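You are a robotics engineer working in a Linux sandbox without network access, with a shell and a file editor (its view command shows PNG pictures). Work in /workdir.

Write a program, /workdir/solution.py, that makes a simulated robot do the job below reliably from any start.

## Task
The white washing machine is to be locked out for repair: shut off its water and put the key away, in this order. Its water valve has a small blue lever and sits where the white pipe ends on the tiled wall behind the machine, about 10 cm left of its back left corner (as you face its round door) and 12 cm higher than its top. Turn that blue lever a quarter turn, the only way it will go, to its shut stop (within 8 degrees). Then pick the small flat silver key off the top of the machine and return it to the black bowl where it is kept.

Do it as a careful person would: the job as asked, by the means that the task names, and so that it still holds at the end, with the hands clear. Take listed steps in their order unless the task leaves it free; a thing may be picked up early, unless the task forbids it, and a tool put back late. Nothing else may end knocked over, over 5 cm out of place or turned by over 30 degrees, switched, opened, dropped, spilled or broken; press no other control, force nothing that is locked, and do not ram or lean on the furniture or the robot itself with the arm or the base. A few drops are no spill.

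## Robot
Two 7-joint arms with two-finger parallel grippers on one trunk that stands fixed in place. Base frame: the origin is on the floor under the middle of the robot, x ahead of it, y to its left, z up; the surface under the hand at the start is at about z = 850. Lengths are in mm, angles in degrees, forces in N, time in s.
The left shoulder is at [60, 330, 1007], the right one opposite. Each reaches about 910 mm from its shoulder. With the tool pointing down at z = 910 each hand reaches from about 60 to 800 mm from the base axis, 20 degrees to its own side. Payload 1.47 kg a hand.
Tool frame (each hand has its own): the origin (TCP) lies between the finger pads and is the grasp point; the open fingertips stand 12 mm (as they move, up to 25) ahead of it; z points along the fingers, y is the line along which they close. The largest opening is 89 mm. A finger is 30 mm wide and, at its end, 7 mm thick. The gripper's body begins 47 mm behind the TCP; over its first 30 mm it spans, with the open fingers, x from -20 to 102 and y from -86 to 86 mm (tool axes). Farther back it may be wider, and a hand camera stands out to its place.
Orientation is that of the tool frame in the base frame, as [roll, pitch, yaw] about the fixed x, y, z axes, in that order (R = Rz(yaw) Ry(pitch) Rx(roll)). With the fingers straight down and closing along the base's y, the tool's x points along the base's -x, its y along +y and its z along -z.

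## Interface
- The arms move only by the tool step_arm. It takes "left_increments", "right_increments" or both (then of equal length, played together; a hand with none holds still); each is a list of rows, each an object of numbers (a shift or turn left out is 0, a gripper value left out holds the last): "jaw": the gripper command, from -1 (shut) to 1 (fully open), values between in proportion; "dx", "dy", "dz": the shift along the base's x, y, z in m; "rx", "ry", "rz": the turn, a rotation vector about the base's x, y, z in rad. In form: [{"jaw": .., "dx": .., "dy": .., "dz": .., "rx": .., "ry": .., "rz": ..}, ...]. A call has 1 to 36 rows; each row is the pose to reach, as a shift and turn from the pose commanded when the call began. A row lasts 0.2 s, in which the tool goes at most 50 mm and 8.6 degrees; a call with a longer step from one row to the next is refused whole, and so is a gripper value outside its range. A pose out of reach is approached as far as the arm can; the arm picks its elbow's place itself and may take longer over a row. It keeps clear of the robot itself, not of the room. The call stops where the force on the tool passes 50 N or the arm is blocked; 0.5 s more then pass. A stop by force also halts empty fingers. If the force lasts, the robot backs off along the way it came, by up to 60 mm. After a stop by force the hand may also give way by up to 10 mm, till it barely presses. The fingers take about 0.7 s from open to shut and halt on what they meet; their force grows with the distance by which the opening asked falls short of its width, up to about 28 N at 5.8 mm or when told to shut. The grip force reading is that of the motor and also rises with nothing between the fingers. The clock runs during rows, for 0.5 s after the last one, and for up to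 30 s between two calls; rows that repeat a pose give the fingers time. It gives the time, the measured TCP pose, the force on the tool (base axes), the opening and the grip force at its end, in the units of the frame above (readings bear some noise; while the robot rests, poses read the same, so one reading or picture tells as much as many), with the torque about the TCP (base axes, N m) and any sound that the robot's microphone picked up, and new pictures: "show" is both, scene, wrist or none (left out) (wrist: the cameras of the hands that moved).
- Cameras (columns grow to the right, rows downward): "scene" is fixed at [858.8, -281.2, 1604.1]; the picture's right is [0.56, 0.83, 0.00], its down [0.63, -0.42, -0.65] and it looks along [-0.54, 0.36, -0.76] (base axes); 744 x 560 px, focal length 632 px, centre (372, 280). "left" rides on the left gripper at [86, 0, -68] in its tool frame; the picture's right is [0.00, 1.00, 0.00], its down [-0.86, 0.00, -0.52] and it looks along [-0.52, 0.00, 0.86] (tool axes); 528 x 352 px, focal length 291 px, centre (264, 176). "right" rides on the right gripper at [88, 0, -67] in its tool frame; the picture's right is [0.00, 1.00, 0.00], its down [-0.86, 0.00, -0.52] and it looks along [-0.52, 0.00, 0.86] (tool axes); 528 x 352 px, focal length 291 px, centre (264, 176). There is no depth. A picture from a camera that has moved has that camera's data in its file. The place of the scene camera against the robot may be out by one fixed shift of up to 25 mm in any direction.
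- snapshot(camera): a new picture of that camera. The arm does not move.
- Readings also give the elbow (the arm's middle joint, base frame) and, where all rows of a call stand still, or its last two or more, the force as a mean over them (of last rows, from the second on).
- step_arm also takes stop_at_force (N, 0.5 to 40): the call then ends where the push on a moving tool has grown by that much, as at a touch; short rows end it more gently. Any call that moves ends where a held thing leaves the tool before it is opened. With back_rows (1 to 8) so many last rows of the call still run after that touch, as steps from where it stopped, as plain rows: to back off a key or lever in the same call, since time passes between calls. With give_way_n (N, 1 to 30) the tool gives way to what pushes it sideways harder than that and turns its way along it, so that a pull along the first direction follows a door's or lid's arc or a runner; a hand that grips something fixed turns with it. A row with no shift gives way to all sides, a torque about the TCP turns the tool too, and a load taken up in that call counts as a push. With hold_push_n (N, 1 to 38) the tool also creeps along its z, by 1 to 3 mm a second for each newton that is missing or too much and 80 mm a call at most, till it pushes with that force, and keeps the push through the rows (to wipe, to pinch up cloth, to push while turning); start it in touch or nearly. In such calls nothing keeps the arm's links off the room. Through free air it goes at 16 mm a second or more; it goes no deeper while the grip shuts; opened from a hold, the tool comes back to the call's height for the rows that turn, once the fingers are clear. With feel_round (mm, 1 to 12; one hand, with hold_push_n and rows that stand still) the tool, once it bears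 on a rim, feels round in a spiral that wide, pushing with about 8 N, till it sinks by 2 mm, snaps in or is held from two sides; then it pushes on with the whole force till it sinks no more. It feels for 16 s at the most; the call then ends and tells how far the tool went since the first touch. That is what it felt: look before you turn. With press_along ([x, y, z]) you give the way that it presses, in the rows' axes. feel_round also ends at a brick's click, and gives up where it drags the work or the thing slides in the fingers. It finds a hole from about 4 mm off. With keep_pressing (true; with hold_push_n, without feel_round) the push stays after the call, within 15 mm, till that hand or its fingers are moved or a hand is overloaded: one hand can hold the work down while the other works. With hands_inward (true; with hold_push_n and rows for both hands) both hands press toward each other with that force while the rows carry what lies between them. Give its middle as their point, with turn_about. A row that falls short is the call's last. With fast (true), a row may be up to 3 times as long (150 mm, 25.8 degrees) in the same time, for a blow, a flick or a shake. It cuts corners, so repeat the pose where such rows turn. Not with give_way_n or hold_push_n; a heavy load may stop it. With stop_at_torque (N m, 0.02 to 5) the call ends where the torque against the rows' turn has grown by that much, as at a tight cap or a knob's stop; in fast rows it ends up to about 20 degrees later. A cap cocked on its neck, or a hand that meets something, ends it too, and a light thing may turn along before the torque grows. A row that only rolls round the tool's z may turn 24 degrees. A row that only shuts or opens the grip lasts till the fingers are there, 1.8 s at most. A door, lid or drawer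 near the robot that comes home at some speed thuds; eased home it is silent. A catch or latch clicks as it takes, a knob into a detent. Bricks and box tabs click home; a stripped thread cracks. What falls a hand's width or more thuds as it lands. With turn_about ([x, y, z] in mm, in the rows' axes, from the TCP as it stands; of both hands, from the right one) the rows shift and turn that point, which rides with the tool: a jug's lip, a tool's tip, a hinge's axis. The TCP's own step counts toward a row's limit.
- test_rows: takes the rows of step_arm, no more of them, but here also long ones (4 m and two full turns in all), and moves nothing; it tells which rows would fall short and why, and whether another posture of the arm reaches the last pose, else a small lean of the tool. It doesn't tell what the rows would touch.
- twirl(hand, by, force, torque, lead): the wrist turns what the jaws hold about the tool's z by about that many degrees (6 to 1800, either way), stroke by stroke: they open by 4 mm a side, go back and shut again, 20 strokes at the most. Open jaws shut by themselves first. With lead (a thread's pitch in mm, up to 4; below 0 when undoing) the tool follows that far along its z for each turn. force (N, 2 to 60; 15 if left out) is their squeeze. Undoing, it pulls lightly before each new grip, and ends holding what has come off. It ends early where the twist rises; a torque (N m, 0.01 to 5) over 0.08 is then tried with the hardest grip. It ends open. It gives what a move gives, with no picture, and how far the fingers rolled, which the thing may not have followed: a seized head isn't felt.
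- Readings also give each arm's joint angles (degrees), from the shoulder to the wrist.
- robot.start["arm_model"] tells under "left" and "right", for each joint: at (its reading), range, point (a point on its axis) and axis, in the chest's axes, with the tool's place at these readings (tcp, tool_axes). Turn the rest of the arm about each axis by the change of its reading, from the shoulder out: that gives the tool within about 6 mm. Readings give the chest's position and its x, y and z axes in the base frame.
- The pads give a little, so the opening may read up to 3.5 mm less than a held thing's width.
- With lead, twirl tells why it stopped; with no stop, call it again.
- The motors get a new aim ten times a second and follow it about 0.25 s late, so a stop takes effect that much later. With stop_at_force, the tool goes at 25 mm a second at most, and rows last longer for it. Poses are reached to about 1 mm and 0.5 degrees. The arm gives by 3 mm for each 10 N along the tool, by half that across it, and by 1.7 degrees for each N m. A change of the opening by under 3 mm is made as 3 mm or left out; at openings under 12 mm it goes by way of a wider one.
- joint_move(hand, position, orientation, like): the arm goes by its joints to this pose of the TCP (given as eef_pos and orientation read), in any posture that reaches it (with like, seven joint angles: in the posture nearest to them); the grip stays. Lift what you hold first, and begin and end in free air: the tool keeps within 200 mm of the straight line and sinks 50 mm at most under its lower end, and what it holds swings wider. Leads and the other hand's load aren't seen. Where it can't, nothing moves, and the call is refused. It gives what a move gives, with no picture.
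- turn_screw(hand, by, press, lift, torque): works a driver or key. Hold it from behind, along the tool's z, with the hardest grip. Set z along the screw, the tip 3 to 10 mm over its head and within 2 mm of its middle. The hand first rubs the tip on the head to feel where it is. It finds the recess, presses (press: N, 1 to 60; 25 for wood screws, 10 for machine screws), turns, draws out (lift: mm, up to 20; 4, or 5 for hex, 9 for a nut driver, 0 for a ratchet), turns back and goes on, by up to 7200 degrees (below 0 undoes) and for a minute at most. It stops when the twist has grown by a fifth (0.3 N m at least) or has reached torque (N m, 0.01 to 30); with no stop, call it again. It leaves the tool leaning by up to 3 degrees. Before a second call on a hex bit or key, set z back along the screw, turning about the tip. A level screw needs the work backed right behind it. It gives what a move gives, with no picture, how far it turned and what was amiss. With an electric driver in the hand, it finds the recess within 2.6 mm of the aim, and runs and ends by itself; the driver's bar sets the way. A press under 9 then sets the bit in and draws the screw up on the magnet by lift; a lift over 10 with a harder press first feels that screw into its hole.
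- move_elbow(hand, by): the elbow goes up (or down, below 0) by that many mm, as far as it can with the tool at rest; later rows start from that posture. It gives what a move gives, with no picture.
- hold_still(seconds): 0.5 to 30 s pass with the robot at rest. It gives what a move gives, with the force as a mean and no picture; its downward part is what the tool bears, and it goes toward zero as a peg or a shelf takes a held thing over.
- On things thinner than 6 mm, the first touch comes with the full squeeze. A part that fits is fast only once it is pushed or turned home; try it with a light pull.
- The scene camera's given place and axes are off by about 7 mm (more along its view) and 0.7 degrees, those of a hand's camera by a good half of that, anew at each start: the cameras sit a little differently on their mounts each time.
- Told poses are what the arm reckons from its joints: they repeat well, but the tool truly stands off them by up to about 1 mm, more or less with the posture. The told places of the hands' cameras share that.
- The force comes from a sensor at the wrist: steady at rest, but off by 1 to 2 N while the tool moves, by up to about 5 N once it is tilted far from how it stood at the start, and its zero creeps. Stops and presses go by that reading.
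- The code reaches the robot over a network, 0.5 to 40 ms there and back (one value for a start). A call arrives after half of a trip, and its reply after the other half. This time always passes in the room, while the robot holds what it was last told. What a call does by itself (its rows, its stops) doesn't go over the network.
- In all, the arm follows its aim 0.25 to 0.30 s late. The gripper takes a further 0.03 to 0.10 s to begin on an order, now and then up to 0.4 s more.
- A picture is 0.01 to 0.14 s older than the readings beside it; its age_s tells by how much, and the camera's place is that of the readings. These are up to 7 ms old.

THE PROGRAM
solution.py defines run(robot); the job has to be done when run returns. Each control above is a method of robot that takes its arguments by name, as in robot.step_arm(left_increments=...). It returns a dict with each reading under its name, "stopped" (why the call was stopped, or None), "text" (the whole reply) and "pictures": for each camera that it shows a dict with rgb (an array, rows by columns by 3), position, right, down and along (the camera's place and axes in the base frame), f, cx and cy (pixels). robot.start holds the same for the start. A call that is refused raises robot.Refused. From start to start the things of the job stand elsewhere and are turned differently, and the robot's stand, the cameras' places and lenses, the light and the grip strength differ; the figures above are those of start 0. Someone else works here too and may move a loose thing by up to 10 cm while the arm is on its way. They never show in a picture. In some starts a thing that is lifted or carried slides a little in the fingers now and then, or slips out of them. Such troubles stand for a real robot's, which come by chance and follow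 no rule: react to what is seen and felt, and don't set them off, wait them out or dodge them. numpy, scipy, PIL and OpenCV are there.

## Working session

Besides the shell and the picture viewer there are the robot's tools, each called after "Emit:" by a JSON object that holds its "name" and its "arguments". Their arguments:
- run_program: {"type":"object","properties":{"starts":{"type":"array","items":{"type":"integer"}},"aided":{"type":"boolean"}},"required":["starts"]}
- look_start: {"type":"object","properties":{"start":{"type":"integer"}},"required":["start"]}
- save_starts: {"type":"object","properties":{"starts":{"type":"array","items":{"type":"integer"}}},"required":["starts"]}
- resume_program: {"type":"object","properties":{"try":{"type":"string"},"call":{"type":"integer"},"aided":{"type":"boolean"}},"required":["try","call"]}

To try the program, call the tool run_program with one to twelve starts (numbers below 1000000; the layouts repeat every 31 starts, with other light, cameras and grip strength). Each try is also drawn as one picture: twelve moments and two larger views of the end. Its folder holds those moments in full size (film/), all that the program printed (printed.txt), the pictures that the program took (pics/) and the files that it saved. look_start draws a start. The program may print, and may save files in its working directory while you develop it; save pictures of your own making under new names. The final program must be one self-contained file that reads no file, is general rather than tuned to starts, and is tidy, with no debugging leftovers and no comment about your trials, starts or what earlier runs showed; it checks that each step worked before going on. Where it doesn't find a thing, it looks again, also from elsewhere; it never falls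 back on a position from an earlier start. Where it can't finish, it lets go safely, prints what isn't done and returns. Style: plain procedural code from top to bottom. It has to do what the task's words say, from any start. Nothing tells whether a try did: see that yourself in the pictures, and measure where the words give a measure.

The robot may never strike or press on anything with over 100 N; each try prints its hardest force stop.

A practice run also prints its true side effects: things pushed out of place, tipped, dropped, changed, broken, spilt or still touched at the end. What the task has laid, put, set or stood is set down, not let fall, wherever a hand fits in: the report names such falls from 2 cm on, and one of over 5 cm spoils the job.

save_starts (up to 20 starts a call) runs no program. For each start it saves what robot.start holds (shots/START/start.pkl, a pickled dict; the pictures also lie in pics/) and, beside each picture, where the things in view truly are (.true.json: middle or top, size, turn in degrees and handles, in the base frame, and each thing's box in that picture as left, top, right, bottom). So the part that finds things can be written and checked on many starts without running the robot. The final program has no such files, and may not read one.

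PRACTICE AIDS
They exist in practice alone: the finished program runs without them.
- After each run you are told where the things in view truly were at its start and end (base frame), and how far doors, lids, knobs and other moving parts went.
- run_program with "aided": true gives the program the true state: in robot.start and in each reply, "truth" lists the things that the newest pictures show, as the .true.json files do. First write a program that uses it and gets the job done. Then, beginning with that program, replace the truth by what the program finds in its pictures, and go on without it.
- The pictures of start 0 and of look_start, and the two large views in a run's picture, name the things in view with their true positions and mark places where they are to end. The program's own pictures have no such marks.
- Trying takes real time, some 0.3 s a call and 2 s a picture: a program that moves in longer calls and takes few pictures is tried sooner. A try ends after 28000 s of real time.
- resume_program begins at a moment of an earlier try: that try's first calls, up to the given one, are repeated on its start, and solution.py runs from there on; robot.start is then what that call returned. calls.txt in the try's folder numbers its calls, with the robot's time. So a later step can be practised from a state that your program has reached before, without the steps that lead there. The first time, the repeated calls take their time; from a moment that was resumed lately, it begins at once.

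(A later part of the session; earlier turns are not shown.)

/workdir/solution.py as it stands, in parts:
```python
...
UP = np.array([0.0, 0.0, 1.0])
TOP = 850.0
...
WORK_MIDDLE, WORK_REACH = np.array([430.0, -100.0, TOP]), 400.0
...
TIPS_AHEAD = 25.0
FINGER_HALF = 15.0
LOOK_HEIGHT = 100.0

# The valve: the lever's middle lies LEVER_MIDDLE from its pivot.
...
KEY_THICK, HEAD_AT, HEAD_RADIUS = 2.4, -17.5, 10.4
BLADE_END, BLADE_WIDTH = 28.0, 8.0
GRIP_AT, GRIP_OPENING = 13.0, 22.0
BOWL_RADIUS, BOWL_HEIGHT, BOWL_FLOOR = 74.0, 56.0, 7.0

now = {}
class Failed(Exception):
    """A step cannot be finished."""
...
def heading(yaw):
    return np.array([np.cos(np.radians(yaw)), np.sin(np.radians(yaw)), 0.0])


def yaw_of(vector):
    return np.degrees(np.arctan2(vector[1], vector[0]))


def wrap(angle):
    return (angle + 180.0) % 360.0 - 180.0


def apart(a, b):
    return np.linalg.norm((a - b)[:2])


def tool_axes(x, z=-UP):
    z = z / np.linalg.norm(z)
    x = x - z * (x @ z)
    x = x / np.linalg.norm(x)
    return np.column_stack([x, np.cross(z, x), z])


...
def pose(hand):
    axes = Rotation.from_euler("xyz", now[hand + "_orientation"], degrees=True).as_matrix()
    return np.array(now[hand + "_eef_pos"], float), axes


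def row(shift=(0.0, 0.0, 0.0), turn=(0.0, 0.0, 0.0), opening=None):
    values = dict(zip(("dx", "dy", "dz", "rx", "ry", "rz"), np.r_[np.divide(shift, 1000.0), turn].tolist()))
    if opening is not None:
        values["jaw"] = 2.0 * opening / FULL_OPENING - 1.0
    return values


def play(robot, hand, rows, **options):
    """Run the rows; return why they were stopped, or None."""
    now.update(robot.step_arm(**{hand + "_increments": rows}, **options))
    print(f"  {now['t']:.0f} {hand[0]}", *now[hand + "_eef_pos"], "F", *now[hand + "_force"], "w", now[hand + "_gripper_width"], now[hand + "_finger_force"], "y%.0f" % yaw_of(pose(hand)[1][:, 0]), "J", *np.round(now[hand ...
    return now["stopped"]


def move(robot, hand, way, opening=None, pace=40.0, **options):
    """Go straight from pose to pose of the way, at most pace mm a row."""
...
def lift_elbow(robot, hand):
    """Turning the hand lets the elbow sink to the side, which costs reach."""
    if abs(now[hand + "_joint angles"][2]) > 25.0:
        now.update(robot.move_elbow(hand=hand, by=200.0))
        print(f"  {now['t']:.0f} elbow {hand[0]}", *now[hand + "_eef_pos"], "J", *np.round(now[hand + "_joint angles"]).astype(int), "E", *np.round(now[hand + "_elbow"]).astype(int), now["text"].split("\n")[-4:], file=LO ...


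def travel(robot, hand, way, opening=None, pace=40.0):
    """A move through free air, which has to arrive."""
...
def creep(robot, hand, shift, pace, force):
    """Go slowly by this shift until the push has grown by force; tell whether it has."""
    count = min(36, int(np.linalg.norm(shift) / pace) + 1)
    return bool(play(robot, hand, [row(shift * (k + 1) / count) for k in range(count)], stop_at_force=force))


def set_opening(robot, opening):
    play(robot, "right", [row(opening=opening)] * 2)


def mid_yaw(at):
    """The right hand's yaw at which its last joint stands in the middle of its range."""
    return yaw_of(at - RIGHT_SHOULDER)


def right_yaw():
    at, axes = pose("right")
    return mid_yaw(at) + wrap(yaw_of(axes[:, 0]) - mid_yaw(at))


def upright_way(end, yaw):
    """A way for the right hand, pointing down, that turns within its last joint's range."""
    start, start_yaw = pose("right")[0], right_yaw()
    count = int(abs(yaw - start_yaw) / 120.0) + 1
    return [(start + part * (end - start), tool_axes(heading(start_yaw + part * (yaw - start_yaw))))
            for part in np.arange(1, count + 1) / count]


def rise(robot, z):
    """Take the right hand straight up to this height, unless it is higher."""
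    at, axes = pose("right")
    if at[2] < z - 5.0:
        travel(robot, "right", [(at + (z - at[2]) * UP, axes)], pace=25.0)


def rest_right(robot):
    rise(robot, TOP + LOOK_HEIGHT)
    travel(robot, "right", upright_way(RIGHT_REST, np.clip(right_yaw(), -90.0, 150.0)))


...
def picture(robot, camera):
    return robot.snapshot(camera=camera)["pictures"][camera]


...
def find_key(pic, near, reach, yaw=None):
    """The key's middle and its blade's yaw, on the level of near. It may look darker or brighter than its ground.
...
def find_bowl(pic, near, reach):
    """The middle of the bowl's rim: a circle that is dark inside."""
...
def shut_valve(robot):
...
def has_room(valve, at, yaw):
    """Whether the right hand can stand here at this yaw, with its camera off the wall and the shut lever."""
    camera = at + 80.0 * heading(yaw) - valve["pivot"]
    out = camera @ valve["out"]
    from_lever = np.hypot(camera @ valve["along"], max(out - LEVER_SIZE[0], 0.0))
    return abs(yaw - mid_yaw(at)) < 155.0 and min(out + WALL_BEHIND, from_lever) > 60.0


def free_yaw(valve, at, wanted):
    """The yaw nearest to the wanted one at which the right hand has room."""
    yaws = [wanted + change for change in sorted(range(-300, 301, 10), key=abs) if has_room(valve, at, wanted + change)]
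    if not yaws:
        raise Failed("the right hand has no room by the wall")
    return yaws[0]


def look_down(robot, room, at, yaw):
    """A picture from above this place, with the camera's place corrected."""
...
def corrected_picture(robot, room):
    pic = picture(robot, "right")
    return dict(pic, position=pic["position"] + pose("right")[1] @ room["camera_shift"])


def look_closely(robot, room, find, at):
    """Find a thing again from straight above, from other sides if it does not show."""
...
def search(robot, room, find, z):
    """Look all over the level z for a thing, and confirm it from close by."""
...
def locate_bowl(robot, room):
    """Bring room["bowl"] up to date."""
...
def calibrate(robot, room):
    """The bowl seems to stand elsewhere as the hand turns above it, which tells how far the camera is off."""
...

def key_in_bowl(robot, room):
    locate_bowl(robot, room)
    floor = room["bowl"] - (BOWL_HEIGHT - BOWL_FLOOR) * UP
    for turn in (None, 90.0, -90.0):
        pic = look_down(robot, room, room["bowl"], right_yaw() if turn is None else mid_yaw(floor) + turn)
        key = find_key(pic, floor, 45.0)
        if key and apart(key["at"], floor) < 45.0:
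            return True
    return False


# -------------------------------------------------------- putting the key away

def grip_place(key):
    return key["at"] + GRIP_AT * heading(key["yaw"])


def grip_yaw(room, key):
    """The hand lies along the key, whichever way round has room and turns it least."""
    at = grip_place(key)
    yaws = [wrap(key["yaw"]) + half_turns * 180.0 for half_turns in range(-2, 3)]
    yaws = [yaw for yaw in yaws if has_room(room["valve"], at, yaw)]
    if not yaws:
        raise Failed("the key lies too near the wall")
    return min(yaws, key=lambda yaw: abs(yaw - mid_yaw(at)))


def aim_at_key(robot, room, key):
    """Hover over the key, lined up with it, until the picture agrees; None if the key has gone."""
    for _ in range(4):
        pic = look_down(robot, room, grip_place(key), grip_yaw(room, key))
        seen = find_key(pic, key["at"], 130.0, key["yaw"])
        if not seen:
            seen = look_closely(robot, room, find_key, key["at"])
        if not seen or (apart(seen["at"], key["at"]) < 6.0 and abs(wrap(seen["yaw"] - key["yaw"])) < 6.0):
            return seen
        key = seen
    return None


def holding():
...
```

```bash
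cd /workdir && python3 - <<'E'
s=open('solution.py').read()
a=s.index("def key_in_bowl(robot, room):")
new='''def key_in_bowl(robot, room):
    locate_bowl(robot, room)
    floor = room["bowl"] - (BOWL_HEIGHT - BOWL_FLOOR) * UP
    for turn in (None, 90.0, -90.0):
        pic = look_down(robot, room, room["bowl"], right_yaw() if turn is None else mid_yaw(floor) + turn)
        key = find_key(pic, floor, BOWL_FOOT)
        if key and apart(key["at"], floor) < BOWL_FOOT:
            return True
    return False


# -------------------------------------------------------- putting the key away

def grip_place(key):
    return key["at"] + GRIP_AT * heading(key["yaw"])


def lined_up(room, at, line):
    """The hand's yaw along a line, whichever way round has room and turns the wrist least."""
    yaws = [wrap(line) + half_turns * 180.0 for half_turns in range(-2, 3)]
    yaws = [yaw for yaw in yaws if has_room(room["valve"], at, yaw)]
    if not yaws:
        raise Failed("the key lies too near the wall")
    return min(yaws, key=lambda yaw: abs(yaw - mid_yaw(at)))


def aim_at_key(robot, room, key):
    """Hover over the key, lined up with it, until the picture agrees; None if the key has gone."""
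    for _ in range(4):
        pic = look_down(robot, room, grip_place(key), lined_up(room, grip_place(key), key["yaw"]))
        seen = find_key(pic, key["at"], 130.0, key["yaw"]) or look_closely(robot, room, find_key, key["at"])
        if not seen or (apart(seen["at"], key["at"]) < 6.0 and abs(wrap(seen["yaw"] - key["yaw"])) < 6.0):
            return seen
        key = seen
    return None


def locate_key(robot, room, key):
    """Look for the key where it was last seen, if anywhere, and then all over the top."""
    for _ in range(3):
        key = key or search(robot, room, find_key, TOP)
        key = key and aim_at_key(robot, room, key)
        if key:
            return key
    raise Failed("the key was not found")


def crowded(room, key):
    """Whether the fingers would meet the bowl's rim on their way down to the key."""
    offset = (room["bowl"] - grip_place(key)) @ tool_axes(heading(key["yaw"]))
    return np.linalg.norm(np.maximum(np.abs(offset[:2]) - FINGERS_AT_RIM, 0.0)) < BOWL_RADIUS + 1.0


def come_down(robot, at, yaw, opening):
    """Bring the fingertips to just above this place on the top; tell whether nothing was in the way."""
    at = at + TIPS_AHEAD * UP
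    rise(robot, TOP + LOOK_HEIGHT)
    travel(robot, "right", upright_way(at + (LOOK_HEIGHT - TIPS_AHEAD) * UP, yaw), opening)
    if move(robot, "right", [(at + 8.0 * UP, tool_axes(heading(yaw)))], pace=5.0, stop_at_force=4.0):
        return False
    return not move(robot, "right", [(at + 6.0 * UP, tool_axes(heading(yaw)))])


def drag_key(robot, room, key):
    """Lay the shut fingertips on the key's outer end and draw it to where there is room to grip it."""
    valve, bowl = room["valve"], room["bowl"] - BOWL_HEIGHT * UP
    places = [bowl + 2.0 * BOWL_RADIUS * heading(yaw) for yaw in range(0, 360, 10)]
    places = [at for at in places if min((at - valve["pivot"]) @ valve[way] for way in ("along", "out")) > 150.0]
    shift = min(places, key=lambda at: apart(at, key["at"])) - key["at"]
    end = max((key["at"] + length * heading(key["yaw"]) for length in (HEAD_AT, BLADE_END - 8.0)),
              key=lambda at: apart(at, bowl))
    away = (end - bowl) / apart(end, bowl)
    on_key = end + 8.0 * away
    inward = -max(0.0, BOWL_RADIUS + FINGERS_AT_RIM[0] + 8.0 - apart(on_key, bowl)) * away
    print("drag", key["at"].round(), round(key["yaw"]), "r %.0f" % apart(on_key, bowl), shift.round())  # DEBUG
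    if come_down(robot, on_key - inward, lined_up(room, on_key, yaw_of(away)), 0.0):
        creep(robot, "right", inward, 2.0, 6.0)
        if creep(robot, "right", -16.0 * UP, 1.0, 2.5):
            play(robot, "right", [row(-2.0 * UP)] * 2)
            creep(robot, "right", shift, 4.0, 12.0)


def holding():
    return now["right_finger_force"] > 0.6


def pinch_key(robot):
    """Press the fingertips on the top astride the blade, close lightly and lift; tell whether the key came along.

    A hard squeeze would shoot the thin key out, so the jaws close afresh until the squeeze is a light one.
    """
    if not creep(robot, "right", -16.0 * UP, 1.0, 2.5):
        return False
    touch = pose("right")[0][2]
    play(robot, "right", [row(-4.0 * UP)] * 2)
    set_opening(robot, 15.0)
    log = []  # DEBUG
    opening = BLADE_WIDTH + 0.6
    for closing in range(12):
        set_opening(robot, 12.0)
        if closing:
            play(robot, "right", [row(-0.1 * UP)] * 2)
        set_opening(robot, opening)
        squeeze = now["right_finger_force"]
        log.append(f"{opening:.1f}:{now['right_gripper_width']}/{squeeze}")  # DEBUG
        if pose("right")[0][2] > touch + 0.8 or SQUEEZE[0] < squeeze < SQUEEZE[1]:
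            break
        opening = np.clip(opening + (0.3 if squeeze > SQUEEZE[0] else -0.4), BLADE_WIDTH - 1.2, BLADE_WIDTH + 1.2)
    rode = pose("right")[0][2] - touch  # DEBUG
    play(robot, "right", [row(k * 4.0 * UP) for k in range(1, 5)])
    print("pinch", pose("right")[0][:2], *log, "rode %.1f" % rode, "->", now["right_finger_force"])  # DEBUG
    if holding():
        return True
    set_opening(robot, GRIP_OPENING)
    return False


def carry(robot, way, pace):
    """Move with the key; tell whether it is still in the fingers."""
    return not move(robot, "right", way, pace=pace) and holding()


def carry_key(robot, room, key):
    """Carry the key low, over the rim and down to the bowl's floor; tell whether it stayed in the fingers."""
    at, axes = pose("right")
    blade_ahead = np.sign(axes[:, 0] @ heading(key["yaw"]))
    rim = TOP + BOWL_HEIGHT + TIPS_AHEAD
    inward = (room["bowl"] - at) * [1.0, 1.0, 0.0] / apart(room["bowl"], at)
    at = at + inward * np.clip(apart(room["bowl"], at) - BOWL_RADIUS - 160.0, 0.0, 50.0)
    way = [(at, axes)]
    for _ in range(4):
        if not carry(robot, way + [(np.r_[at[:2], rim + 9.0], axes)], 15.0):
            return False
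        yaw = free_yaw(room["valve"], room["bowl"], right_yaw())
        off_middle = 8.0 * blade_ahead * heading(yaw)
        way = upright_way(np.r_[room["bowl"][:2], rim + 9.0] + off_middle, yaw)
        if not carry(robot, way + [(way[-1][0] - 12.0 * UP, way[-1][1])], 25.0):
            return False
        at, axes = pose("right")
        found = find_bowl(corrected_picture(robot, room), room["bowl"], 130.0)
        if found and apart(found["at"] + off_middle, at) < 10.0:
            room["bowl"] = found["at"]
            return carry(robot, [(np.r_[at[:2], TOP + BOWL_FLOOR + TIPS_AHEAD + 7.0], axes)], 12.0)
        found = found or find_bowl(picture(robot, "scene"), WORK_MIDDLE, WORK_REACH)
        room["bowl"] = found["at"] if found else room["bowl"]
        lift_elbow(robot, "right")
        way = []
    raise Failed("the black bowl was lost from sight")


def let_go(robot):
    """Open the right hand, down on whatever is below it unless the key is known to have left it."""
    if holding() or not now["stopped"]:
        creep(robot, "right", -(pose("right")[0][2] - TIPS_AHEAD - TOP + 5.0) * UP, 1.0, 2.5)
    set_opening(robot, BLADE_WIDTH + 8.0)


def put_key_away(robot, valve):
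    room = dict(valve=valve, bowl=None, camera_shift=np.zeros(3))
    calibrate(robot, room)
    HOOK(robot, room)  # DEBUG
    key = None
    for _ in range(14):
        key = locate_key(robot, room, key)
        if apart(key["at"], room["bowl"]) < BOWL_FOOT:
            return
        yaw = lined_up(room, grip_place(key), key["yaw"])
        if crowded(room, key) or not come_down(robot, grip_place(key), yaw, GRIP_OPENING):
            locate_bowl(robot, room)
            drag_key(robot, room, key)
            locate_bowl(robot, room)
        elif pinch_key(robot):
            if not carry_key(robot, room, key):
                print("The key slipped on the way.")
            let_go(robot)
            if key_in_bowl(robot, room):
                return
            key = None
    raise Failed("the key could not be brought into the bowl")


def HOOK(robot, room):  # DEBUG
    pass  # DEBUG


def run(robot):
    global LOG; LOG = open("log.txt", "w")  # DEBUG
    np.set_printoptions(suppress=True, linewidth=200)  # DEBUG
    now.update(robot.start)
    left_to_do = "the water is not shut off and the key is not put away"
    try:
        valve = shut_valve(robot)
        left_to_do = "the key is not put away"
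        put_key_away(robot, valve)
        print("The key lies in the bowl.")
    except (Failed, robot.Refused) as trouble:
        print(f"Not done: {left_to_do} ({trouble}).")
    try:
        if holding():
            let_go(robot)
        rest_right(robot)
    except (Failed, robot.Refused) as trouble:
        print(f"The right hand could not be withdrawn ({trouble}).")
'''
s=s[:a]+new
s=s.replace('''GRIP_AT, GRIP_OPENING = 13.0, 22.0
BOWL_RADIUS, BOWL_HEIGHT, BOWL_FLOOR = 74.0, 56.0, 7.0
''','''GRIP_AT, GRIP_OPENING, SQUEEZE = 13.0, 22.0, (2.0, 6.5)
BOWL_RADIUS, BOWL_FOOT, BOWL_HEIGHT, BOWL_FLOOR = 74.0, 45.0, 56.0, 7.0
''')
s=s.replace('''FINGER_HALF = 15.0
''','''FINGER_HALF = 15.0
FINGERS_AT_RIM = np.array([20.0, 41.0])
''')
s=s.replace(''', now["text"].split("\\n")[-4:], file=LOG''',''', file=LOG''')
open('main.py','w').write(s)
E
cat > h_slip.py <<'E'


def HOOK(robot, room):
    """pick, carry about low, set down; count slips"""
    global SQUEEZE
    key = None
    home = None
    for k in range(8):
        SQUEEZE = (5.0, 7.5) if k % 2 else (2.0, 4.5)
        key = locate_key(robot, room, key)
        if home is None:
            home = grip_place(key)
        come_down(robot, grip_place(key), lined_up(room, grip_place(key), key["yaw"]), GRIP_OPENING)
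        if not pinch_key(robot):
            continue
        at, axes = pose("right")
        t0 = now["t"]
        f = []
        a = room["valve"]["along"]; o = room["valve"]["out"]
        base = np.r_[home[:2], at[2]]
        for j in range(5):
            ok = carry(robot, [(base + 20 * a - 30 * o + 10 * UP, axes), (base + 20 * a + 30 * o + 55 * UP, axes), (base + 20 * a + 30 * o, axes), (base, axes)], 25.0)
            f.append(now["right_finger_force"])
            if not ok:
                break
        print("   carried", "OK" if ok else "SLIP", "%.0f s" % (now["t"] - t0), *f)
        let_go(robot)
    SQUEEZE = (2.0, 6.5)
E
cat main.py h_slip.py > solution.py
```

```text
(no output)
```

Emit:
{"name": "run_program", "arguments": {"starts": [15,23,28,12], "aided": true}}

```text
start 15: the program ran to its end; ended at 410 s after 276 calls; force stops 0; side effects: none; picture: runs/019_start15/film.png
truly, at the start (base frame, mm): washer water lever middle [542.0, 229.0, 970.0], turned to 90.0 degrees (shut 0.0, open 90.0); door key middle [454.0, -138.0, 851.0], turned 116.0 degrees; black bowl middle [612.0, -25.0, 878.0], turned -45.0 degrees; washing machine soap drawer middle [363.0, -216.0, 770.0], slid to 0.0 (shut 0.0, open 200.0)
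truly, at the end (base frame, mm): washer water lever middle [498.0, 229.0, 970.0], turned to 0.0 degrees (shut 0.0, open 90.0); door key middle [614.0, -29.0, 858.0], turned 114.0 degrees; black bowl middle [612.0, -25.0, 878.0], turned -45.0 degrees; washing machine soap drawer middle [363.0, -216.0, 770.0], slid to 0.0 (shut 0.0, open 200.0); washing machine program dial middle [426.0, -408.0, 776.0], turned to 0.0 degrees (shut 0.0, open 315.0); round wooden board middle [624.0, -350.0, 858.0], turned -15.0 degrees
truly, parts that move: washer water lever turns from 0 (shut) to 90 (open) degrees: 90 at the start, -0 to 90 on the way, 0 at the end; washing machine soap drawer slides from 0 (shut) to 200 (open) mm: 0 at the start, 0 to 0 on the way, 0 at the end; washing machine program dial turns from 0 (shut) to 315 (open) degrees: 0 at the start, 0 to 0 on the way, 0 at the end
lever 3 [519.8 250.6 973.1 -45.5] rms 0.42
The water is shut off: the lever has turned by 89 degrees.
calib [611.6 -24.4  -6.6   1.7] res 0.2
pinch [ 449.  -126.1] 8.6:8.0/2.9 rode 0.0 -> 2.7
   carried OK 13 s 2.0 1.7 1.9 2.3 2.6
pinch [ 450.9 -126.8] 8.6:8.4/1.8 8.2:8.0/6.9 rode -0.2 -> 0.1
pinch [ 451.9 -125.7] 8.6:12.7/0.1 8.2:8.4/1.9 7.8:8.0/2.3 rode -0.6 -> 2.0
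   carried OK 13 s 1.7 3.0 1.6 1.9 1.7
pinch [ 451.5 -126.3] 8.6:8.0/11.3 8.9:8.0/5.0 8.5:11.6/0.1 8.1:8.0/0.0 7.7:8.0/7.1 rode -0.1 -> 7.4
   carried OK 13 s 7.7 7.6 7.5 6.7 6.9
pinch [ 451.  -125.4] 8.6:8.0/0.1 8.2:8.0/7.3 8.5:8.0/7.5 8.8:9.2/2.2 rode -0.1 -> 0.1
pinch [ 452.1 -125.2] 8.6:8.8/1.1 8.2:8.0/5.8 rode -0.2 -> 6.2
   carried OK 13 s 6.1 5.7 6.1 6.1 6.2
pinch [ 451.2 -127. ] 8.6:8.4/1.4 8.2:8.0/1.0 7.8:8.0/4.3 rode -0.2 -> 4.3
   carried OK 13 s 4.2 4.2 4.2 4.3 4.0
pinch [ 450.  -126.6] 8.6:8.4/1.6 8.2:8.0/1.4 7.8:8.0/2.5 7.4:8.0/8.1 7.7:9.9/0.1 7.3:8.0/1.1 6.9:8.0/19.7 7.2:8.0/2.4 6.8:8.0/21.4 7.1:8.0/3.0 6.8:8.0/20.9 7.1:8.0/20.9 rode -0.1 -> 21.8
   carried OK 13 s 21.1 20.9 21.7 21.5 21.5
pinch [ 450.1 -126.9] 8.6:8.8/1.3 8.2:8.0/1.9 7.8:8.0/3.9 rode -0.3 -> 3.3
The key lies in the bowl.

start 23: the program ran to its end; ended at 518 s after 339 calls; force stops 0; side effects: none; picture: runs/019_start23/film.png
truly, at the start (base frame, mm): washer water lever middle [542.0, 229.0, 970.0], turned to 90.0 degrees (shut 0.0, open 90.0); door key middle [428.0, -175.0, 851.0], turned -144.0 degrees; black bowl middle [508.0, -23.0, 878.0], turned 46.0 degrees; washing machine soap drawer middle [363.0, -216.0, 770.0], slid to 0.0 (shut 0.0, open 200.0)
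truly, at the end (base frame, mm): washer water lever middle [498.0, 229.0, 970.0], turned to -0.0 degrees (shut 0.0, open 90.0); door key middle [514.0, -19.0, 858.0], turned -124.0 degrees; black bowl middle [508.0, -23.0, 878.0], turned 46.0 degrees; washing machine program dial middle [426.0, -408.0, 776.0], turned to 0.0 degrees (shut 0.0, open 315.0); round wooden board middle [625.0, -350.0, 858.0], turned -15.0 degrees
truly, parts that move: washer water lever turns from 0 (shut) to 90 (open) degrees: 90 at the start, -0 to 90 on the way, -0 at the end; washing machine soap drawer slides from 0 (shut) to 200 (open) mm: 0 at the start, 0 to 0 on the way, 0 at the end; washing machine program dial turns from 0 (shut) to 315 (open) degrees: 0 at the start, 0 to 0 on the way, 0 at the end
lever 3 [519.5 250.9 971.1 -45.3] rms 0.39
The water is shut off: the lever has turned by 90 degrees.
calib [510.7 -24.1  -0.6  -1.3] res 1.5
pinch [ 416.2 -183.9] 8.6:8.0/10.7 8.9:8.0/0.1 8.5:8.0/0.1 8.1:8.0/14.1 8.4:8.0/7.1 8.7:8.0/6.6 9.0:8.0/3.7 rode -0.4 -> 3.0
   carried OK 14 s 3.3 3.5 3.4 3.0 3.0
pinch [ 415.4 -185.2] 8.6:8.0/5.6 rode -0.3 -> 6.2
   carried OK 14 s 6.0 5.9 6.1 6.1 6.1
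pinch [ 416.2 -184.6] 8.6:8.0/11.6 8.9:8.4/0.0 rode 1.0 -> 0.1
pinch [ 413.7 -184.8] 8.6:8.0/5.1 rode -0.3 -> 4.9
   carried OK 14 s 5.3 4.9 4.8 5.5 5.1
pinch [ 416.2 -183.4] 8.6:8.0/7.1 8.9:8.0/6.6 9.2:9.2/1.3 8.8:8.0/7.4 9.1:8.0/6.9 9.2:8.0/7.1 9.2:8.0/7.5 9.2:10.0/0.0 8.8:11.6/0.0 8.4:8.0/7.8 8.7:8.0/6.7 9.0:8.0/5.8 rode -0.2 -> 6.4
   carried OK 14 s 5.8 5.9 5.8 6.1 6.0
pinch [ 415.3 -185.4] 8.6:8.0/7.4 rode -0.3 -> 7.3
   carried OK 14 s 7.4 7.3 7.2 7.2 7.5
pinch [ 414.2 -186. ] 8.6:12.4/0.0 8.2:8.0/8.6 8.5:12.0/0.1 8.1:8.0/7.1 8.4:8.0/7.7 8.7:8.0/7.0 9.0:11.2/0.1 8.6:8.0/8.9 8.9:8.0/4.9 9.2:8.0/6.3 9.2:8.0/7.1 9.2:8.0/6.8 rode -0.1 -> 0.0
pinch [ 417.2 -184.8] 8.6:12.4/0.0 8.2:8.0/0.0 7.8:8.0/0.0 7.4:8.4/0.3 7.0:8.0/3.9 6.8:8.0/6.7 rode -0.1 -> 6.5
   carried OK 14 s 5.9 6.6 6.1 6.4 6.1
pinch [ 415.6 -185.3] 8.6:8.8/0.1 8.2:8.0/6.7 8.5:8.0/7.4 8.8:8.0/6.9 9.1:8.0/6.1 rode -0.1 -> 0.1
pinch [ 414.3 -186.7] 8.6:8.0/5.5 rode -0.4 -> 0.0
pinch [ 414.1 -186. ] 8.6:8.0/5.3 rode -0.3 -> 4.7
The key lies in the bowl.

start 28: the program ran to its end; ended at 576 s after 406 calls; force stops 0; side effects: none; picture: runs/019_start28/film.png
truly, at the start (base frame, mm): washer water lever middle [542.0, 229.0, 970.0], turned to 90.0 degrees (shut 0.0, open 90.0); door key middle [467.0, -78.0, 851.0], turned -52.0 degrees; black bowl middle [612.0, -25.0, 878.0], turned -45.0 degrees; washing machine soap drawer middle [363.0, -216.0, 770.0], slid to 0.0 (shut 0.0, open 200.0)
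truly, at the end (base frame, mm): washer water lever middle [498.0, 229.0, 970.0], turned to -0.0 degrees (shut 0.0, open 90.0); door key middle [609.0, -22.0, 858.0], turned -52.0 degrees; black bowl middle [612.0, -25.0, 878.0], turned -45.0 degrees; washing machine soap drawer middle [363.0, -216.0, 770.0], slid to 0.0 (shut 0.0, open 200.0)
truly, parts that move: washer water lever turns from 0 (shut) to 90 (open) degrees: 90 at the start, -0 to 90 on the way, -0 at the end; washing machine soap drawer slides from 0 (shut) to 200 (open) mm: 0 at the start, 0 to 0 on the way, 0 at the end; washing machine program dial turns from 0 (shut) to 315 (open) degrees: 0 at the start, 0 to 0 on the way, 0 at the end
lever 3 [519.9 250.1 971.5 -45.5] rms 0.39
The water is shut off: the lever has turned by 89 degrees.
calib [610.6 -24.    1.7   1.3] res 1.0
pinch [474.3 -84.6] 8.6:9.7/0.1 8.2:7.9/8.0 8.5:11.9/0.1 8.1:7.9/7.5 8.4:7.9/7.9 8.7:7.9/4.1 rode -0.2 -> 0.0
pinch [475.7 -83.1] 8.6:9.4/1.3 8.2:11.5/0.0 7.8:7.9/1.6 7.4:7.9/1.7 7.0:7.9/3.5 6.8:7.9/11.9 7.1:7.9/2.1 6.8:7.9/21.2 7.1:7.9/4.7 6.8:7.9/3.7 6.8:7.9/21.3 7.1:7.9/2.3 rode -0.2 -> 2.3
   carried OK 14 s 2.2 1.4 2.3 2.0 1.9
pinch [476.1 -84.2] 8.6:8.6/0.9 8.2:7.9/7.6 8.5:7.9/13.0 8.8:9.7/0.4 8.4:7.9/0.7 8.0:7.9/3.8 rode 0.0 -> 3.9
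   carried OK 14 s 3.3 4.1 4.1 4.2 3.8
pinch [475.2 -85. ] 8.6:9.7/1.2 8.2:8.3/1.5 7.8:7.9/1.2 7.4:7.9/2.9 7.0:7.9/7.1 rode 0.1 -> 0.1
pinch [476.9 -82.9] 8.6:8.6/1.2 8.2:7.9/1.9 7.8:7.9/14.2 8.1:8.6/0.8 7.7:7.9/7.9 8.0:9.4/1.7 7.6:7.9/1.6 7.2:7.9/3.8 rode -0.3 -> 3.6
   carried OK 14 s 3.7 3.9 3.1 3.9 2.8
pinch [475.5 -83.2] 8.6:7.9/0.1 8.2:7.9/8.0 8.5:8.3/0.1 8.1:7.9/3.3 7.7:7.9/1.5 7.3:7.9/7.7 7.6:7.9/8.3 7.9:7.9/9.8 8.2:7.9/7.1 rode -0.2 -> 7.0
   carried SLIP 10 s 6.8 6.9 6.6 0.0
pinch [ 467.9 -117.6] 8.6:7.9/5.8 8.9:7.9/8.4 9.2:9.4/0.0 8.8:9.4/0.6 8.4:13.7/0.0 8.0:8.3/1.5 7.6:7.9/1.5 7.2:7.9/18.7 7.5:7.9/1.0 7.1:7.9/11.8 7.4:7.9/1.3 7.0:7.9/20.3 rode -0.5 -> 20.1
   carried SLIP 5 s 20.1 0.0
pinch [ 466.4 -121.2] 8.6:8.3/0.7 8.2:11.5/0.1 7.8:8.6/1.5 7.4:7.9/1.5 7.0:7.9/22.7 7.3:7.9/1.4 6.9:7.9/22.9 7.2:7.9/1.8 6.8:7.9/20.8 7.1:7.9/2.5 6.8:7.9/21.3 7.1:7.9/12.2 rode -0.4 -> 12.3
   carried SLIP 2 s 0.1
drag [500. -70. 850.] 308 r 136 [-26.  -4.   0.]
pinch [481.1 -84.3] 8.6:9.4/0.6 8.2:7.9/13.1 8.5:7.9/7.2 8.8:9.7/1.9 8.4:7.9/2.8 rode -0.3 -> 2.7
The key lies in the bowl.

start 12: the program ran to its end; ended at 449 s after 306 calls; force stops 0; side effects: none; picture: runs/019_start12/film.png
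truly, at the start (base frame, mm): washer water lever middle [542.0, 229.0, 970.0], turned to 90.0 degrees (shut 0.0, open 90.0); door key middle [375.0, -146.0, 851.0], turned -74.0 degrees; black bowl middle [612.0, -25.0, 878.0], turned -45.0 degrees; washing machine soap drawer middle [363.0, -216.0, 770.0], slid to 0.0 (shut 0.0, open 200.0)
truly, at the end (base frame, mm): washer water lever middle [498.0, 229.0, 970.0], turned to -0.0 degrees (shut 0.0, open 90.0); door key middle [610.0, -18.0, 858.0], turned -54.0 degrees; black bowl middle [612.0, -25.0, 878.0], turned -45.0 degrees; washing machine soap drawer middle [363.0, -216.0, 770.0], slid to 0.0 (shut 0.0, open 200.0); round wooden board middle [624.0, -350.0, 858.0], turned -15.0 degrees
truly, parts that move: washer water lever turns from 0 (shut) to 90 (open) degrees: 90 at the start, -0 to 90 on the way, -0 at the end; washing machine soap drawer slides from 0 (shut) to 200 (open) mm: 0 at the start, 0 to 0 on the way, 0 at the end; washing machine program dial turns from 0 (shut) to 315 (open) degrees: 0 at the start, 0 to 0 on the way, 0 at the end
lever 3 [519.9 250.2 971.4 -45.7] rms 0.44
The water is shut off: the lever has turned by 89 degrees.
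calib [611.4 -23.1  -2.5   0.3] res 1.0
pinch [ 381.1 -158.5] 8.6:8.0/12.3 8.9:8.4/0.0 8.5:8.0/6.7 8.8:9.1/0.1 8.4:8.0/7.2 8.7:8.0/12.5 9.0:11.9/0.1 8.6:8.0/3.3 rode -0.5 -> 0.0
pinch [ 380.6 -156.9] 8.6:8.4/1.8 8.2:8.0/3.1 7.8:8.0/8.5 8.1:8.0/15.5 8.4:8.0/10.3 8.7:8.0/6.6 rode -0.5 -> 0.0
pinch [ 383.2 -153.8] 8.6:8.0/7.1 8.9:8.0/6.5 9.2:8.0/2.5 rode -0.3 -> 0.1
pinch [ 383.9 -153.6] 8.6:8.0/7.2 rode -0.5 -> 0.1
pinch [ 384.9 -152.4] 8.6:8.8/0.6 8.2:8.0/0.8 7.8:8.0/6.5 8.1:8.0/7.0 8.4:8.0/6.2 8.7:8.0/7.8 9.0:8.0/5.5 9.2:8.0/6.8 9.2:9.1/1.5 8.8:9.1/3.9 rode -0.3 -> 0.0
pinch [ 385.2 -150.6] 8.6:8.0/7.1 rode 0.0 -> 6.5
   carried OK 13 s 6.2 6.4 6.2 6.8 6.8
pinch [ 381.5 -158.5] 8.6:8.0/0.0 8.2:8.0/1.2 7.8:8.8/0.0 7.4:8.0/18.7 7.7:8.0/2.2 rode -0.2 -> 1.4
   carried OK 13 s 1.7 2.1 2.3 1.9 2.5
pinch [ 382.  -157.2] 8.6:8.4/1.7 8.2:8.0/0.0 7.8:8.0/7.5 8.1:8.0/0.0 7.7:8.0/2.7 7.3:8.0/2.6 6.9:8.0/8.6 7.2:8.0/3.8 6.8:8.0/21.5 7.1:8.0/21.7 7.4:8.0/6.4 rode -0.3 -> 20.3
   carried SLIP 4 s 20.3 0.0
pinch [ 399.7 -167. ] 8.6:8.0/6.9 8.9:8.0/7.2 9.2:8.0/7.5 9.2:8.0/6.9 9.2:12.2/0.1 8.8:8.0/9.3 9.1:8.0/4.8 rode -0.4 -> 5.2
The key lies in the bowl.
```

```bash
cd /workdir && cat > closings.py <<'E'
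import glob,re,sys,numpy as np
R=[];Lf=[]
for d in sorted(glob.glob('runs/0*_start*')):
    if int(d[5:8])<int(sys.argv[1]): continue
    L=open(d+'/printed.txt').read().split('\n')
    for i,l in enumerate(L):
        if l.startswith('pinch') and '->' in l:
            m=[tuple(map(float,x)) for x in re.findall(r'([\d.]+):([\d.]+)/([\d.]+)',l)]
            for k,x in enumerate(m): R.append(x+(k,))
            if m: Lf.append(m[-1]+(float(l.split('->')[1].split()[0]),len(m),max([x[2] for x in m[:-1]],default=0)))
R=np.array(R);Lf=np.array(Lf)
for lo,hi in ((6.7,7.25),(7.25,7.55),(7.55,7.95),(8.0-.05,8.35),(8.35,8.55),(8.55,8.65),(8.65,8.95),(8.95,9.3)):
    r=R[(R[:,0]>lo)&(R[:,0]<hi)]
    if len(r)==0: continue
    ok=(r[:,1]<8.5)
    print(lo,hi,len(r),'light %.2f'%np.mean(~ok|(r[:,2]<=1.6)),'good %.2f'%np.mean(ok&(r[:,2]>1.6)&(r[:,2]<5.2)),'5-6.5 %.2f'%np.mean((r[:,2]>=5.2)&(r[:,2]<6.5)),'6.5-9 %.2f'%np.mean((r[:,2]>=6.5)&(r[:,2]<9)),'hard %.2f'%np.mean(r[:,2]>=9))
for lo,hi in ((1,2.5),(2.5,3.5),(3.5,5.2),(5.2,6.5),(6.5,9),(9,30)):
    r=Lf[(Lf[:,2]>=lo)&(Lf[:,2]<hi)&(Lf[:,1]<8.5)]
    print('squeeze',lo,hi,len(r),'lifted',(r[:,3]>0.6).sum())
for lo,hi in ((6,8),(8,8.5),(8.5,9.5)):
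    r=Lf[(Lf[:,0]>=lo)&(Lf[:,0]<hi)&(Lf[:,1]<8.5)&(Lf[:,2]>1.6)&(Lf[:,2]<6.5)]
    print('opening',lo,hi,len(r),'lifted',(r[:,3]>0.6).sum())
for lo,hi in ((0,2),(2,9),(9,30)):
    r=Lf[(Lf[:,5]>=lo)&(Lf[:,5]<hi)&(Lf[:,1]<8.5)&(Lf[:,2]>1.6)&(Lf[:,2]<6.5)]
    print('max before',lo,hi,len(r),'lifted',(r[:,3]>0.6).sum())
E
python3 closings.py 15
```

```text
6.7 7.25 32 light 0.00 good 0.38 5-6.5 0.00 6.5-9 0.09 hard 0.53
7.25 7.55 14 light 0.43 good 0.29 5-6.5 0.07 6.5-9 0.14 hard 0.07
7.55 7.95 30 light 0.33 good 0.30 5-6.5 0.00 6.5-9 0.30 hard 0.07
7.95 8.35 59 light 0.39 good 0.14 5-6.5 0.02 6.5-9 0.34 hard 0.12
8.35 8.55 34 light 0.32 good 0.09 5-6.5 0.03 6.5-9 0.47 hard 0.09
8.55 8.65 77 light 0.43 good 0.16 5-6.5 0.09 6.5-9 0.21 hard 0.12
8.65 8.95 57 light 0.30 good 0.11 5-6.5 0.04 6.5-9 0.49 hard 0.07
8.95 9.3 50 light 0.36 good 0.14 5-6.5 0.16 6.5-9 0.30 hard 0.04
squeeze 1 2.5 5 lifted 5
squeeze 2.5 3.5 13 lifted 8
squeeze 3.5 5.2 18 lifted 16
squeeze 5.2 6.5 16 lifted 12
squeeze 6.5 9 11 lifted 5
squeeze 9 30 3 lifted 3
opening 6 8 11 lifted 11
opening 8 8.5 7 lifted 7
opening 8.5 9.5 34 lifted 23
max before 0 2 22 lifted 19
max before 2 9 14 lifted 8
max before 9 30 16 lifted 14
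```

```bash
cd /workdir && python3 - <<'E'
s=open('main.py').read()
a=s.index("def pinch_key(robot):"); b=s.index("def carry(robot, way, pace):")
s=s[:a]+'''def pinch_key(robot):
    """Press the fingertips on the top astride the blade, close lightly and lift; tell whether the key came along.

    A hard squeeze would shoot the thin key out, so the jaws close afresh until the squeeze is a light one.
    """
    if not creep(robot, "right", -16.0 * UP, 1.0, 2.5):
        return False
    touch = pose("right")[0][2]
    play(robot, "right", [row(-4.0 * UP)] * 2)
    set_opening(robot, 15.0)
    log = []  # DEBUG
    for _ in range(15):
        set_opening(robot, 12.0)
        play(robot, "right", [row(-0.1 * UP)] * 2)
        set_opening(robot, BLADE_WIDTH - 0.3)
        log.append(f"{BLADE_WIDTH - 0.3:.1f}:{now['right_gripper_width']}/{now['right_finger_force']}")  # DEBUG
        on_the_key = pose("right")[0][2] > touch + 0.8
        if on_the_key or (now["right_gripper_width"] < BLADE_WIDTH + 0.5 and 1.5 < now["right_finger_force"] < 5.2):
            break
    else:
        set_opening(robot, 12.0)
    rode = pose("right")[0][2] - touch  # DEBUG
    play(robot, "right", [row(k * 4.0 * UP) for k in range(1, 5)])
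    print("pinch", pose("right")[0][:2], *log, "rode %.1f" % rode, "->", now["right_finger_force"])  # DEBUG
    if holding():
        return True
    set_opening(robot, GRIP_OPENING)
    return False


'''+s[b:]
s=s.replace("GRIP_AT, GRIP_OPENING, SQUEEZE = 13.0, 22.0, (2.0, 6.5)","GRIP_AT, GRIP_OPENING = 13.0, 22.0")
open('main.py','w').write(s)
h=open('h_slip.py').read()
h=h.replace("    global SQUEEZE\n","").replace("        SQUEEZE = (5.0, 7.5) if k % 2 else (2.0, 4.5)\n","").replace("    SQUEEZE = (2.0, 6.5)\n","").replace('*f)','min(f))')
open('h_slip.py','w').write(h)
E
cat main.py h_slip.py > solution.py
```

```text
(no output)
```

Emit:
{"name": "run_program", "arguments": {"starts": [26,28,12,29], "aided": true}}

```text
start 26: the program ran to its end; ended at 557 s after 358 calls; force stops 0; side effects: none; picture: runs/020_start26/film.png
truly, at the start (base frame, mm): washer water lever middle [542.0, 229.0, 970.0], turned to 90.0 degrees (shut 0.0, open 90.0); door key middle [332.0, -242.0, 851.0], turned -16.0 degrees; black bowl middle [542.0, 5.0, 878.0], turned 45.0 degrees
truly, at the end (base frame, mm): washer water lever middle [498.0, 229.0, 970.0], turned to -0.0 degrees (shut 0.0, open 90.0); door key middle [536.0, 7.0, 858.0], turned -13.0 degrees; black bowl middle [542.0, 5.0, 878.0], turned 45.0 degrees; washing machine soap drawer middle [363.0, -216.0, 770.0], slid to 0.0 (shut 0.0, open 200.0); round wooden board middle [624.0, -350.0, 858.0], turned -15.0 degrees
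truly, parts that move: washer water lever turns from 0 (shut) to 90 (open) degrees: 90 at the start, -0 to 90 on the way, -0 at the end; washing machine program dial turns from 0 (shut) to 315 (open) degrees: 0 at the start, 0 to 0 on the way, 0 at the end; washing machine soap drawer slides from 0 (shut) to 200 (open) mm: 0 at the start, 0 to 0 on the way, 0 at the end
lever 3 [518.1 249.9 970.7 -45.5] rms 0.37
The water is shut off: the lever has turned by 88 degrees.
calib [542.3   4.8  -1.9   2.2] res 1.1
pinch [ 342.4 -244.1] 7.7:7.9/7.0 7.7:7.9/10.8 7.7:7.9/7.8 7.7:7.9/1.8 rode -0.3 -> 2.1
   carried OK 14 s 1.4
pinch [ 341.  -243.3] 7.7:7.9/2.7 rode -0.4 -> 2.5
   carried OK 14 s 2.3
pinch [ 342.2 -243.4] 7.7:7.9/9.3 7.7:7.9/12.3 7.7:7.9/7.2 7.7:7.9/6.4 7.7:7.9/8.7 7.7:7.9/7.4 7.7:7.9/15.1 7.7:7.9/6.7 7.7:7.9/6.1 7.7:7.9/3.9 rode -0.5 -> 4.2
   carried OK 14 s 3.6
pinch [ 341.2 -243.9] 7.7:7.9/5.6 7.7:7.9/6.3 7.7:7.9/15.1 7.7:7.9/8.1 7.7:7.9/3.9 rode -0.3 -> 3.9
   carried OK 14 s 3.5
pinch [ 342.2 -243.2] 7.7:7.9/12.9 7.7:7.9/3.1 rode -0.3 -> 2.5
   carried OK 14 s 1.9
pinch [ 342.2 -243.1] 7.7:7.9/6.7 7.7:7.9/6.5 7.7:7.9/3.9 rode -0.1 -> 3.3
   carried OK 14 s 3.3
pinch [ 341.5 -243.8] 7.7:7.9/9.9 7.7:7.9/2.4 rode -0.3 -> 2.7
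   carried OK 14 s 2.2
pinch [ 343.3 -244. ] 7.7:7.9/12.9 7.7:7.9/7.5 7.7:7.9/7.2 7.7:7.9/8.9 7.7:7.9/7.4 7.7:7.9/1.6 rode -0.3 -> 0.6
pinch [ 341.2 -240.5] 7.7:7.9/7.5 7.7:7.9/15.2 7.7:7.9/4.9 rode -0.1 -> 4.9
The key slipped on the way.
pinch [ 366.  -209.1] 7.7:7.9/7.2 7.7:7.9/6.6 7.7:7.9/10.9 7.7:7.9/9.1 7.7:7.9/8.2 7.7:7.9/6.9 7.7:7.9/5.3 7.7:7.9/7.8 7.7:7.9/5.3 7.7:11.5/0.1 7.7:7.9/6.4 7.7:7.9/18.3 7.7:7.9/15.4 7.7:7.9/2.6 rode -0.3 -> 2.8
The key lies in the bowl.

start 28: the program ran to its end; ended at 351 s after 231 calls; force stops 0; side effects: none; picture: runs/020_start28/film.png
truly, at the start (base frame, mm): washer water lever middle [542.0, 229.0, 970.0], turned to 90.0 degrees (shut 0.0, open 90.0); door key middle [467.0, -78.0, 851.0], turned -52.0 degrees; black bowl middle [612.0, -25.0, 878.0], turned -45.0 degrees; washing machine soap drawer middle [363.0, -216.0, 770.0], slid to 0.0 (shut 0.0, open 200.0)
truly, at the end (base frame, mm): washer water lever middle [498.0, 229.0, 970.0], turned to -0.0 degrees (shut 0.0, open 90.0); door key middle [609.0, -20.0, 858.0], turned -53.0 degrees; black bowl middle [612.0, -25.0, 878.0], turned -45.0 degrees; washing machine soap drawer middle [363.0, -216.0, 770.0], slid to 0.0 (shut 0.0, open 200.0)
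truly, parts that move: washer water lever turns from 0 (shut) to 90 (open) degrees: 90 at the start, -0 to 90 on the way, -0 at the end; washing machine soap drawer slides from 0 (shut) to 200 (open) mm: 0 at the start, 0 to 0 on the way, 0 at the end; washing machine program dial turns from 0 (shut) to 315 (open) degrees: 0 at the start, 0 to 0 on the way, 0 at the end
lever 3 [520.1 250.3 971.2 -45.6] rms 0.40
The water is shut off: the lever has turned by 89 degrees.
calib [611.1 -23.    1.8   0.8] res 0.4
pinch [475.4 -85.5] 7.7:7.9/4.2 rode -0.1 -> 4.3
   carried OK 14 s 4.3
pinch [476.  -84.3] 7.7:7.9/4.7 rode -0.2 -> 4.2
   carried OK 14 s 4.3
pinch [475.9 -83.2] 7.7:8.3/1.8 rode -0.3 -> 0.1
pinch [476.6 -83.2] 7.7:8.3/0.4 7.7:7.9/1.5 7.7:7.9/2.4 rode -0.4 -> 3.0
   carried OK 14 s 2.7
pinch [477.  -83.5] 7.7:7.9/4.9 rode -0.4 -> 4.9
   carried SLIP 6 s 0.0
pinch [ 468.7 -120.1] 7.7:7.9/8.1 7.7:7.9/16.3 7.7:7.9/8.2 7.7:7.9/2.1 rode -0.3 -> 0.1
pinch [ 469.9 -118.9] 7.7:7.9/2.3 rode -0.2 -> 2.8
   carried OK 14 s 2.3
pinch [476.2 -84. ] 7.7:7.9/17.2 7.7:7.9/2.0 rode -0.2 -> 1.4
   carried OK 14 s 1.5
pinch [476.2 -83.8] 7.7:7.9/2.7 rode -0.3 -> 2.4
The key lies in the bowl.

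start 12: the program ran to its end; ended at 499 s after 328 calls; force stops 0; side effects: none; picture: runs/020_start12/film.png
truly, at the start (base frame, mm): washer water lever middle [542.0, 229.0, 970.0], turned to 90.0 degrees (shut 0.0, open 90.0); door key middle [375.0, -146.0, 851.0], turned -74.0 degrees; black bowl middle [612.0, -25.0, 878.0], turned -45.0 degrees; washing machine soap drawer middle [363.0, -216.0, 770.0], slid to 0.0 (shut 0.0, open 200.0)
truly, at the end (base frame, mm): washer water lever middle [498.0, 229.0, 970.0], turned to -0.0 degrees (shut 0.0, open 90.0); door key middle [610.0, -18.0, 858.0], turned -78.0 degrees; black bowl middle [612.0, -25.0, 878.0], turned -45.0 degrees; washing machine soap drawer middle [363.0, -216.0, 770.0], slid to 0.0 (shut 0.0, open 200.0); washing machine program dial middle [426.0, -408.0, 776.0], turned to 0.0 degrees (shut 0.0, open 315.0); round wooden board middle [624.0, -350.0, 858.0], turned -15.0 degrees
truly, parts that move: washer water lever turns from 0 (shut) to 90 (open) degrees: 90 at the start, -0 to 90 on the way, -0 at the end; washing machine soap drawer slides from 0 (shut) to 200 (open) mm: 0 at the start, 0 to 0 on the way, 0 at the end; washing machine program dial turns from 0 (shut) to 315 (open) degrees: 0 at the start, 0 to 0 on the way, 0 at the end
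lever 3 [519.7 250.3 971.4 -45.5] rms 0.44
The water is shut off: the lever has turned by 89 degrees.
calib [612.  -23.8  -3.3   0.6] res 0.4
pinch [ 381.1 -158.8] 7.7:8.0/1.8 rode -0.5 -> 1.7
   carried OK 13 s 1.0
pinch [ 381.3 -158.9] 7.7:8.0/11.9 7.7:8.0/2.4 rode -0.5 -> 1.8
   carried OK 13 s 1.9
pinch [ 382.4 -159.5] 7.7:8.0/8.4 7.7:8.0/14.4 7.7:8.0/8.4 7.7:8.0/7.0 7.7:8.0/15.4 7.7:8.0/8.6 7.7:8.0/8.3 7.7:8.0/6.4 7.7:8.0/9.2 7.7:8.0/7.0 7.7:8.0/0.2 7.7:8.0/6.5 7.7:8.0/9.1 7.7:8.0/7.7 7.7:8.0/8.3 rode -0.1 -> 0.1
pinch [ 384.2 -157.1] 7.7:8.0/17.0 7.7:8.0/8.4 7.7:8.0/2.7 rode -0.4 -> 2.3
   carried OK 13 s 2.3
pinch [ 382.3 -158.9] 7.7:8.0/9.7 7.7:8.0/7.1 7.7:8.0/8.5 7.7:8.0/16.1 7.7:8.0/6.5 7.7:8.0/11.2 7.7:8.0/7.4 7.7:8.0/4.9 rode -0.4 -> 5.0
   carried OK 14 s 4.3
pinch [ 381.9 -158.1] 7.7:8.0/2.5 rode -0.1 -> 2.8
   carried OK 14 s 2.1
pinch [ 382.9 -159.9] 7.7:8.0/15.5 7.7:8.0/1.5 7.7:8.0/1.3 7.7:8.4/1.7 rode -0.1 -> 0.6
pinch [ 383.1 -159.7] 7.7:8.0/5.8 7.7:8.0/8.7 7.7:8.0/10.5 7.7:11.2/0.1 7.7:8.0/15.0 7.7:8.0/7.6 7.7:8.0/16.2 7.7:8.0/8.2 7.7:8.0/7.8 7.7:8.0/7.4 7.7:8.0/5.7 7.7:8.0/8.4 7.7:8.0/11.6 7.7:8.4/0.1 7.7:8.0/6.8 rode -0.2 -> 0.0
pinch [ 385.8 -156.9] 7.7:8.0/3.9 rode -0.4 -> 4.2
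The key lies in the bowl.

start 29: the program ran to its end; ended at 443 s after 294 calls; force stops 0; side effects: none; picture: runs/020_start29/film.png
truly, at the start (base frame, mm): washer water lever middle [542.0, 229.0, 970.0], turned to 90.0 degrees (shut 0.0, open 90.0); door key middle [401.0, -197.0, 851.0], turned 141.0 degrees; black bowl middle [476.0, -29.0, 878.0], turned 56.0 degrees
truly, at the end (base frame, mm): washer water lever middle [498.0, 229.0, 970.0], turned to -0.0 degrees (shut 0.0, open 90.0); door key middle [482.0, -31.0, 858.0], turned 147.0 degrees; black bowl middle [476.0, -29.0, 878.0], turned 56.0 degrees; washing machine soap drawer middle [363.0, -216.0, 770.0], slid to 0.0 (shut 0.0, open 200.0)
truly, parts that move: washer water lever turns from 0 (shut) to 90 (open) degrees: 90 at the start, -0 to 90 on the way, -0 at the end; washing machine soap drawer slides from 0 (shut) to 200 (open) mm: 0 at the start, 0 to 0 on the way, 0 at the end; washing machine program dial turns from 0 (shut) to 315 (open) degrees: 0 at the start, 0 to 0 on the way, 0 at the end
lever 3 [520.2 249.5 973.5 -45.8] rms 0.45
The water is shut off: the lever has turned by 89 degrees.
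calib [477.5 -28.6   4.4  -3.6] res 1.6
pinch [ 391.4 -186.7] 7.7:8.1/9.8 7.7:11.3/0.0 7.7:8.1/8.5 7.7:8.1/0.1 7.7:8.1/17.7 7.7:8.1/7.7 7.7:8.1/9.2 7.7:8.1/6.0 7.7:8.1/8.2 7.7:11.6/0.7 7.7:8.1/0.6 7.7:8.1/0.0 7.7:8.4/0.4 7.7:8.1/3.7 rode -0.2 -> 3.9
   carried OK 13 s 3.8
pinch [ 391.1 -185.8] 7.7:8.1/15.3 7.7:8.1/8.2 7.7:10.4/0.1 7.7:8.1/7.3 7.7:10.4/0.1 7.7:8.1/0.0 rode 0.8 -> 0.0
pinch [ 392.7 -184.2] 7.7:8.1/7.7 7.7:9.3/0.1 7.7:8.1/8.4 7.7:8.1/7.9 7.7:8.1/1.7 rode -0.4 -> 2.6
   carried OK 13 s 1.8
pinch [ 391.7 -185.6] 7.7:8.1/0.1 7.7:8.1/3.2 rode -0.1 -> 3.5
   carried OK 13 s 3.1
pinch [ 391.2 -185.3] 7.7:8.1/15.2 7.7:8.1/3.7 rode -0.4 -> 4.2
   carried OK 13 s 3.4
pinch [ 391.2 -187.4] 7.7:8.1/4.9 rode -0.1 -> 3.7
   carried OK 13 s 3.9
pinch [ 391.9 -185.8] 7.7:8.1/14.2 7.7:8.1/2.2 rode -0.1 -> 2.2
   carried OK 13 s 1.5
pinch [ 390.9 -185.6] 7.7:8.1/13.7 7.7:8.1/7.2 7.7:8.1/2.0 rode -0.1 -> 2.5
   carried OK 13 s 1.7
pinch [ 390.7 -188.7] 7.7:8.1/6.5 7.7:8.1/4.9 rode -0.4 -> 5.0
The key lies in the bowl.
```

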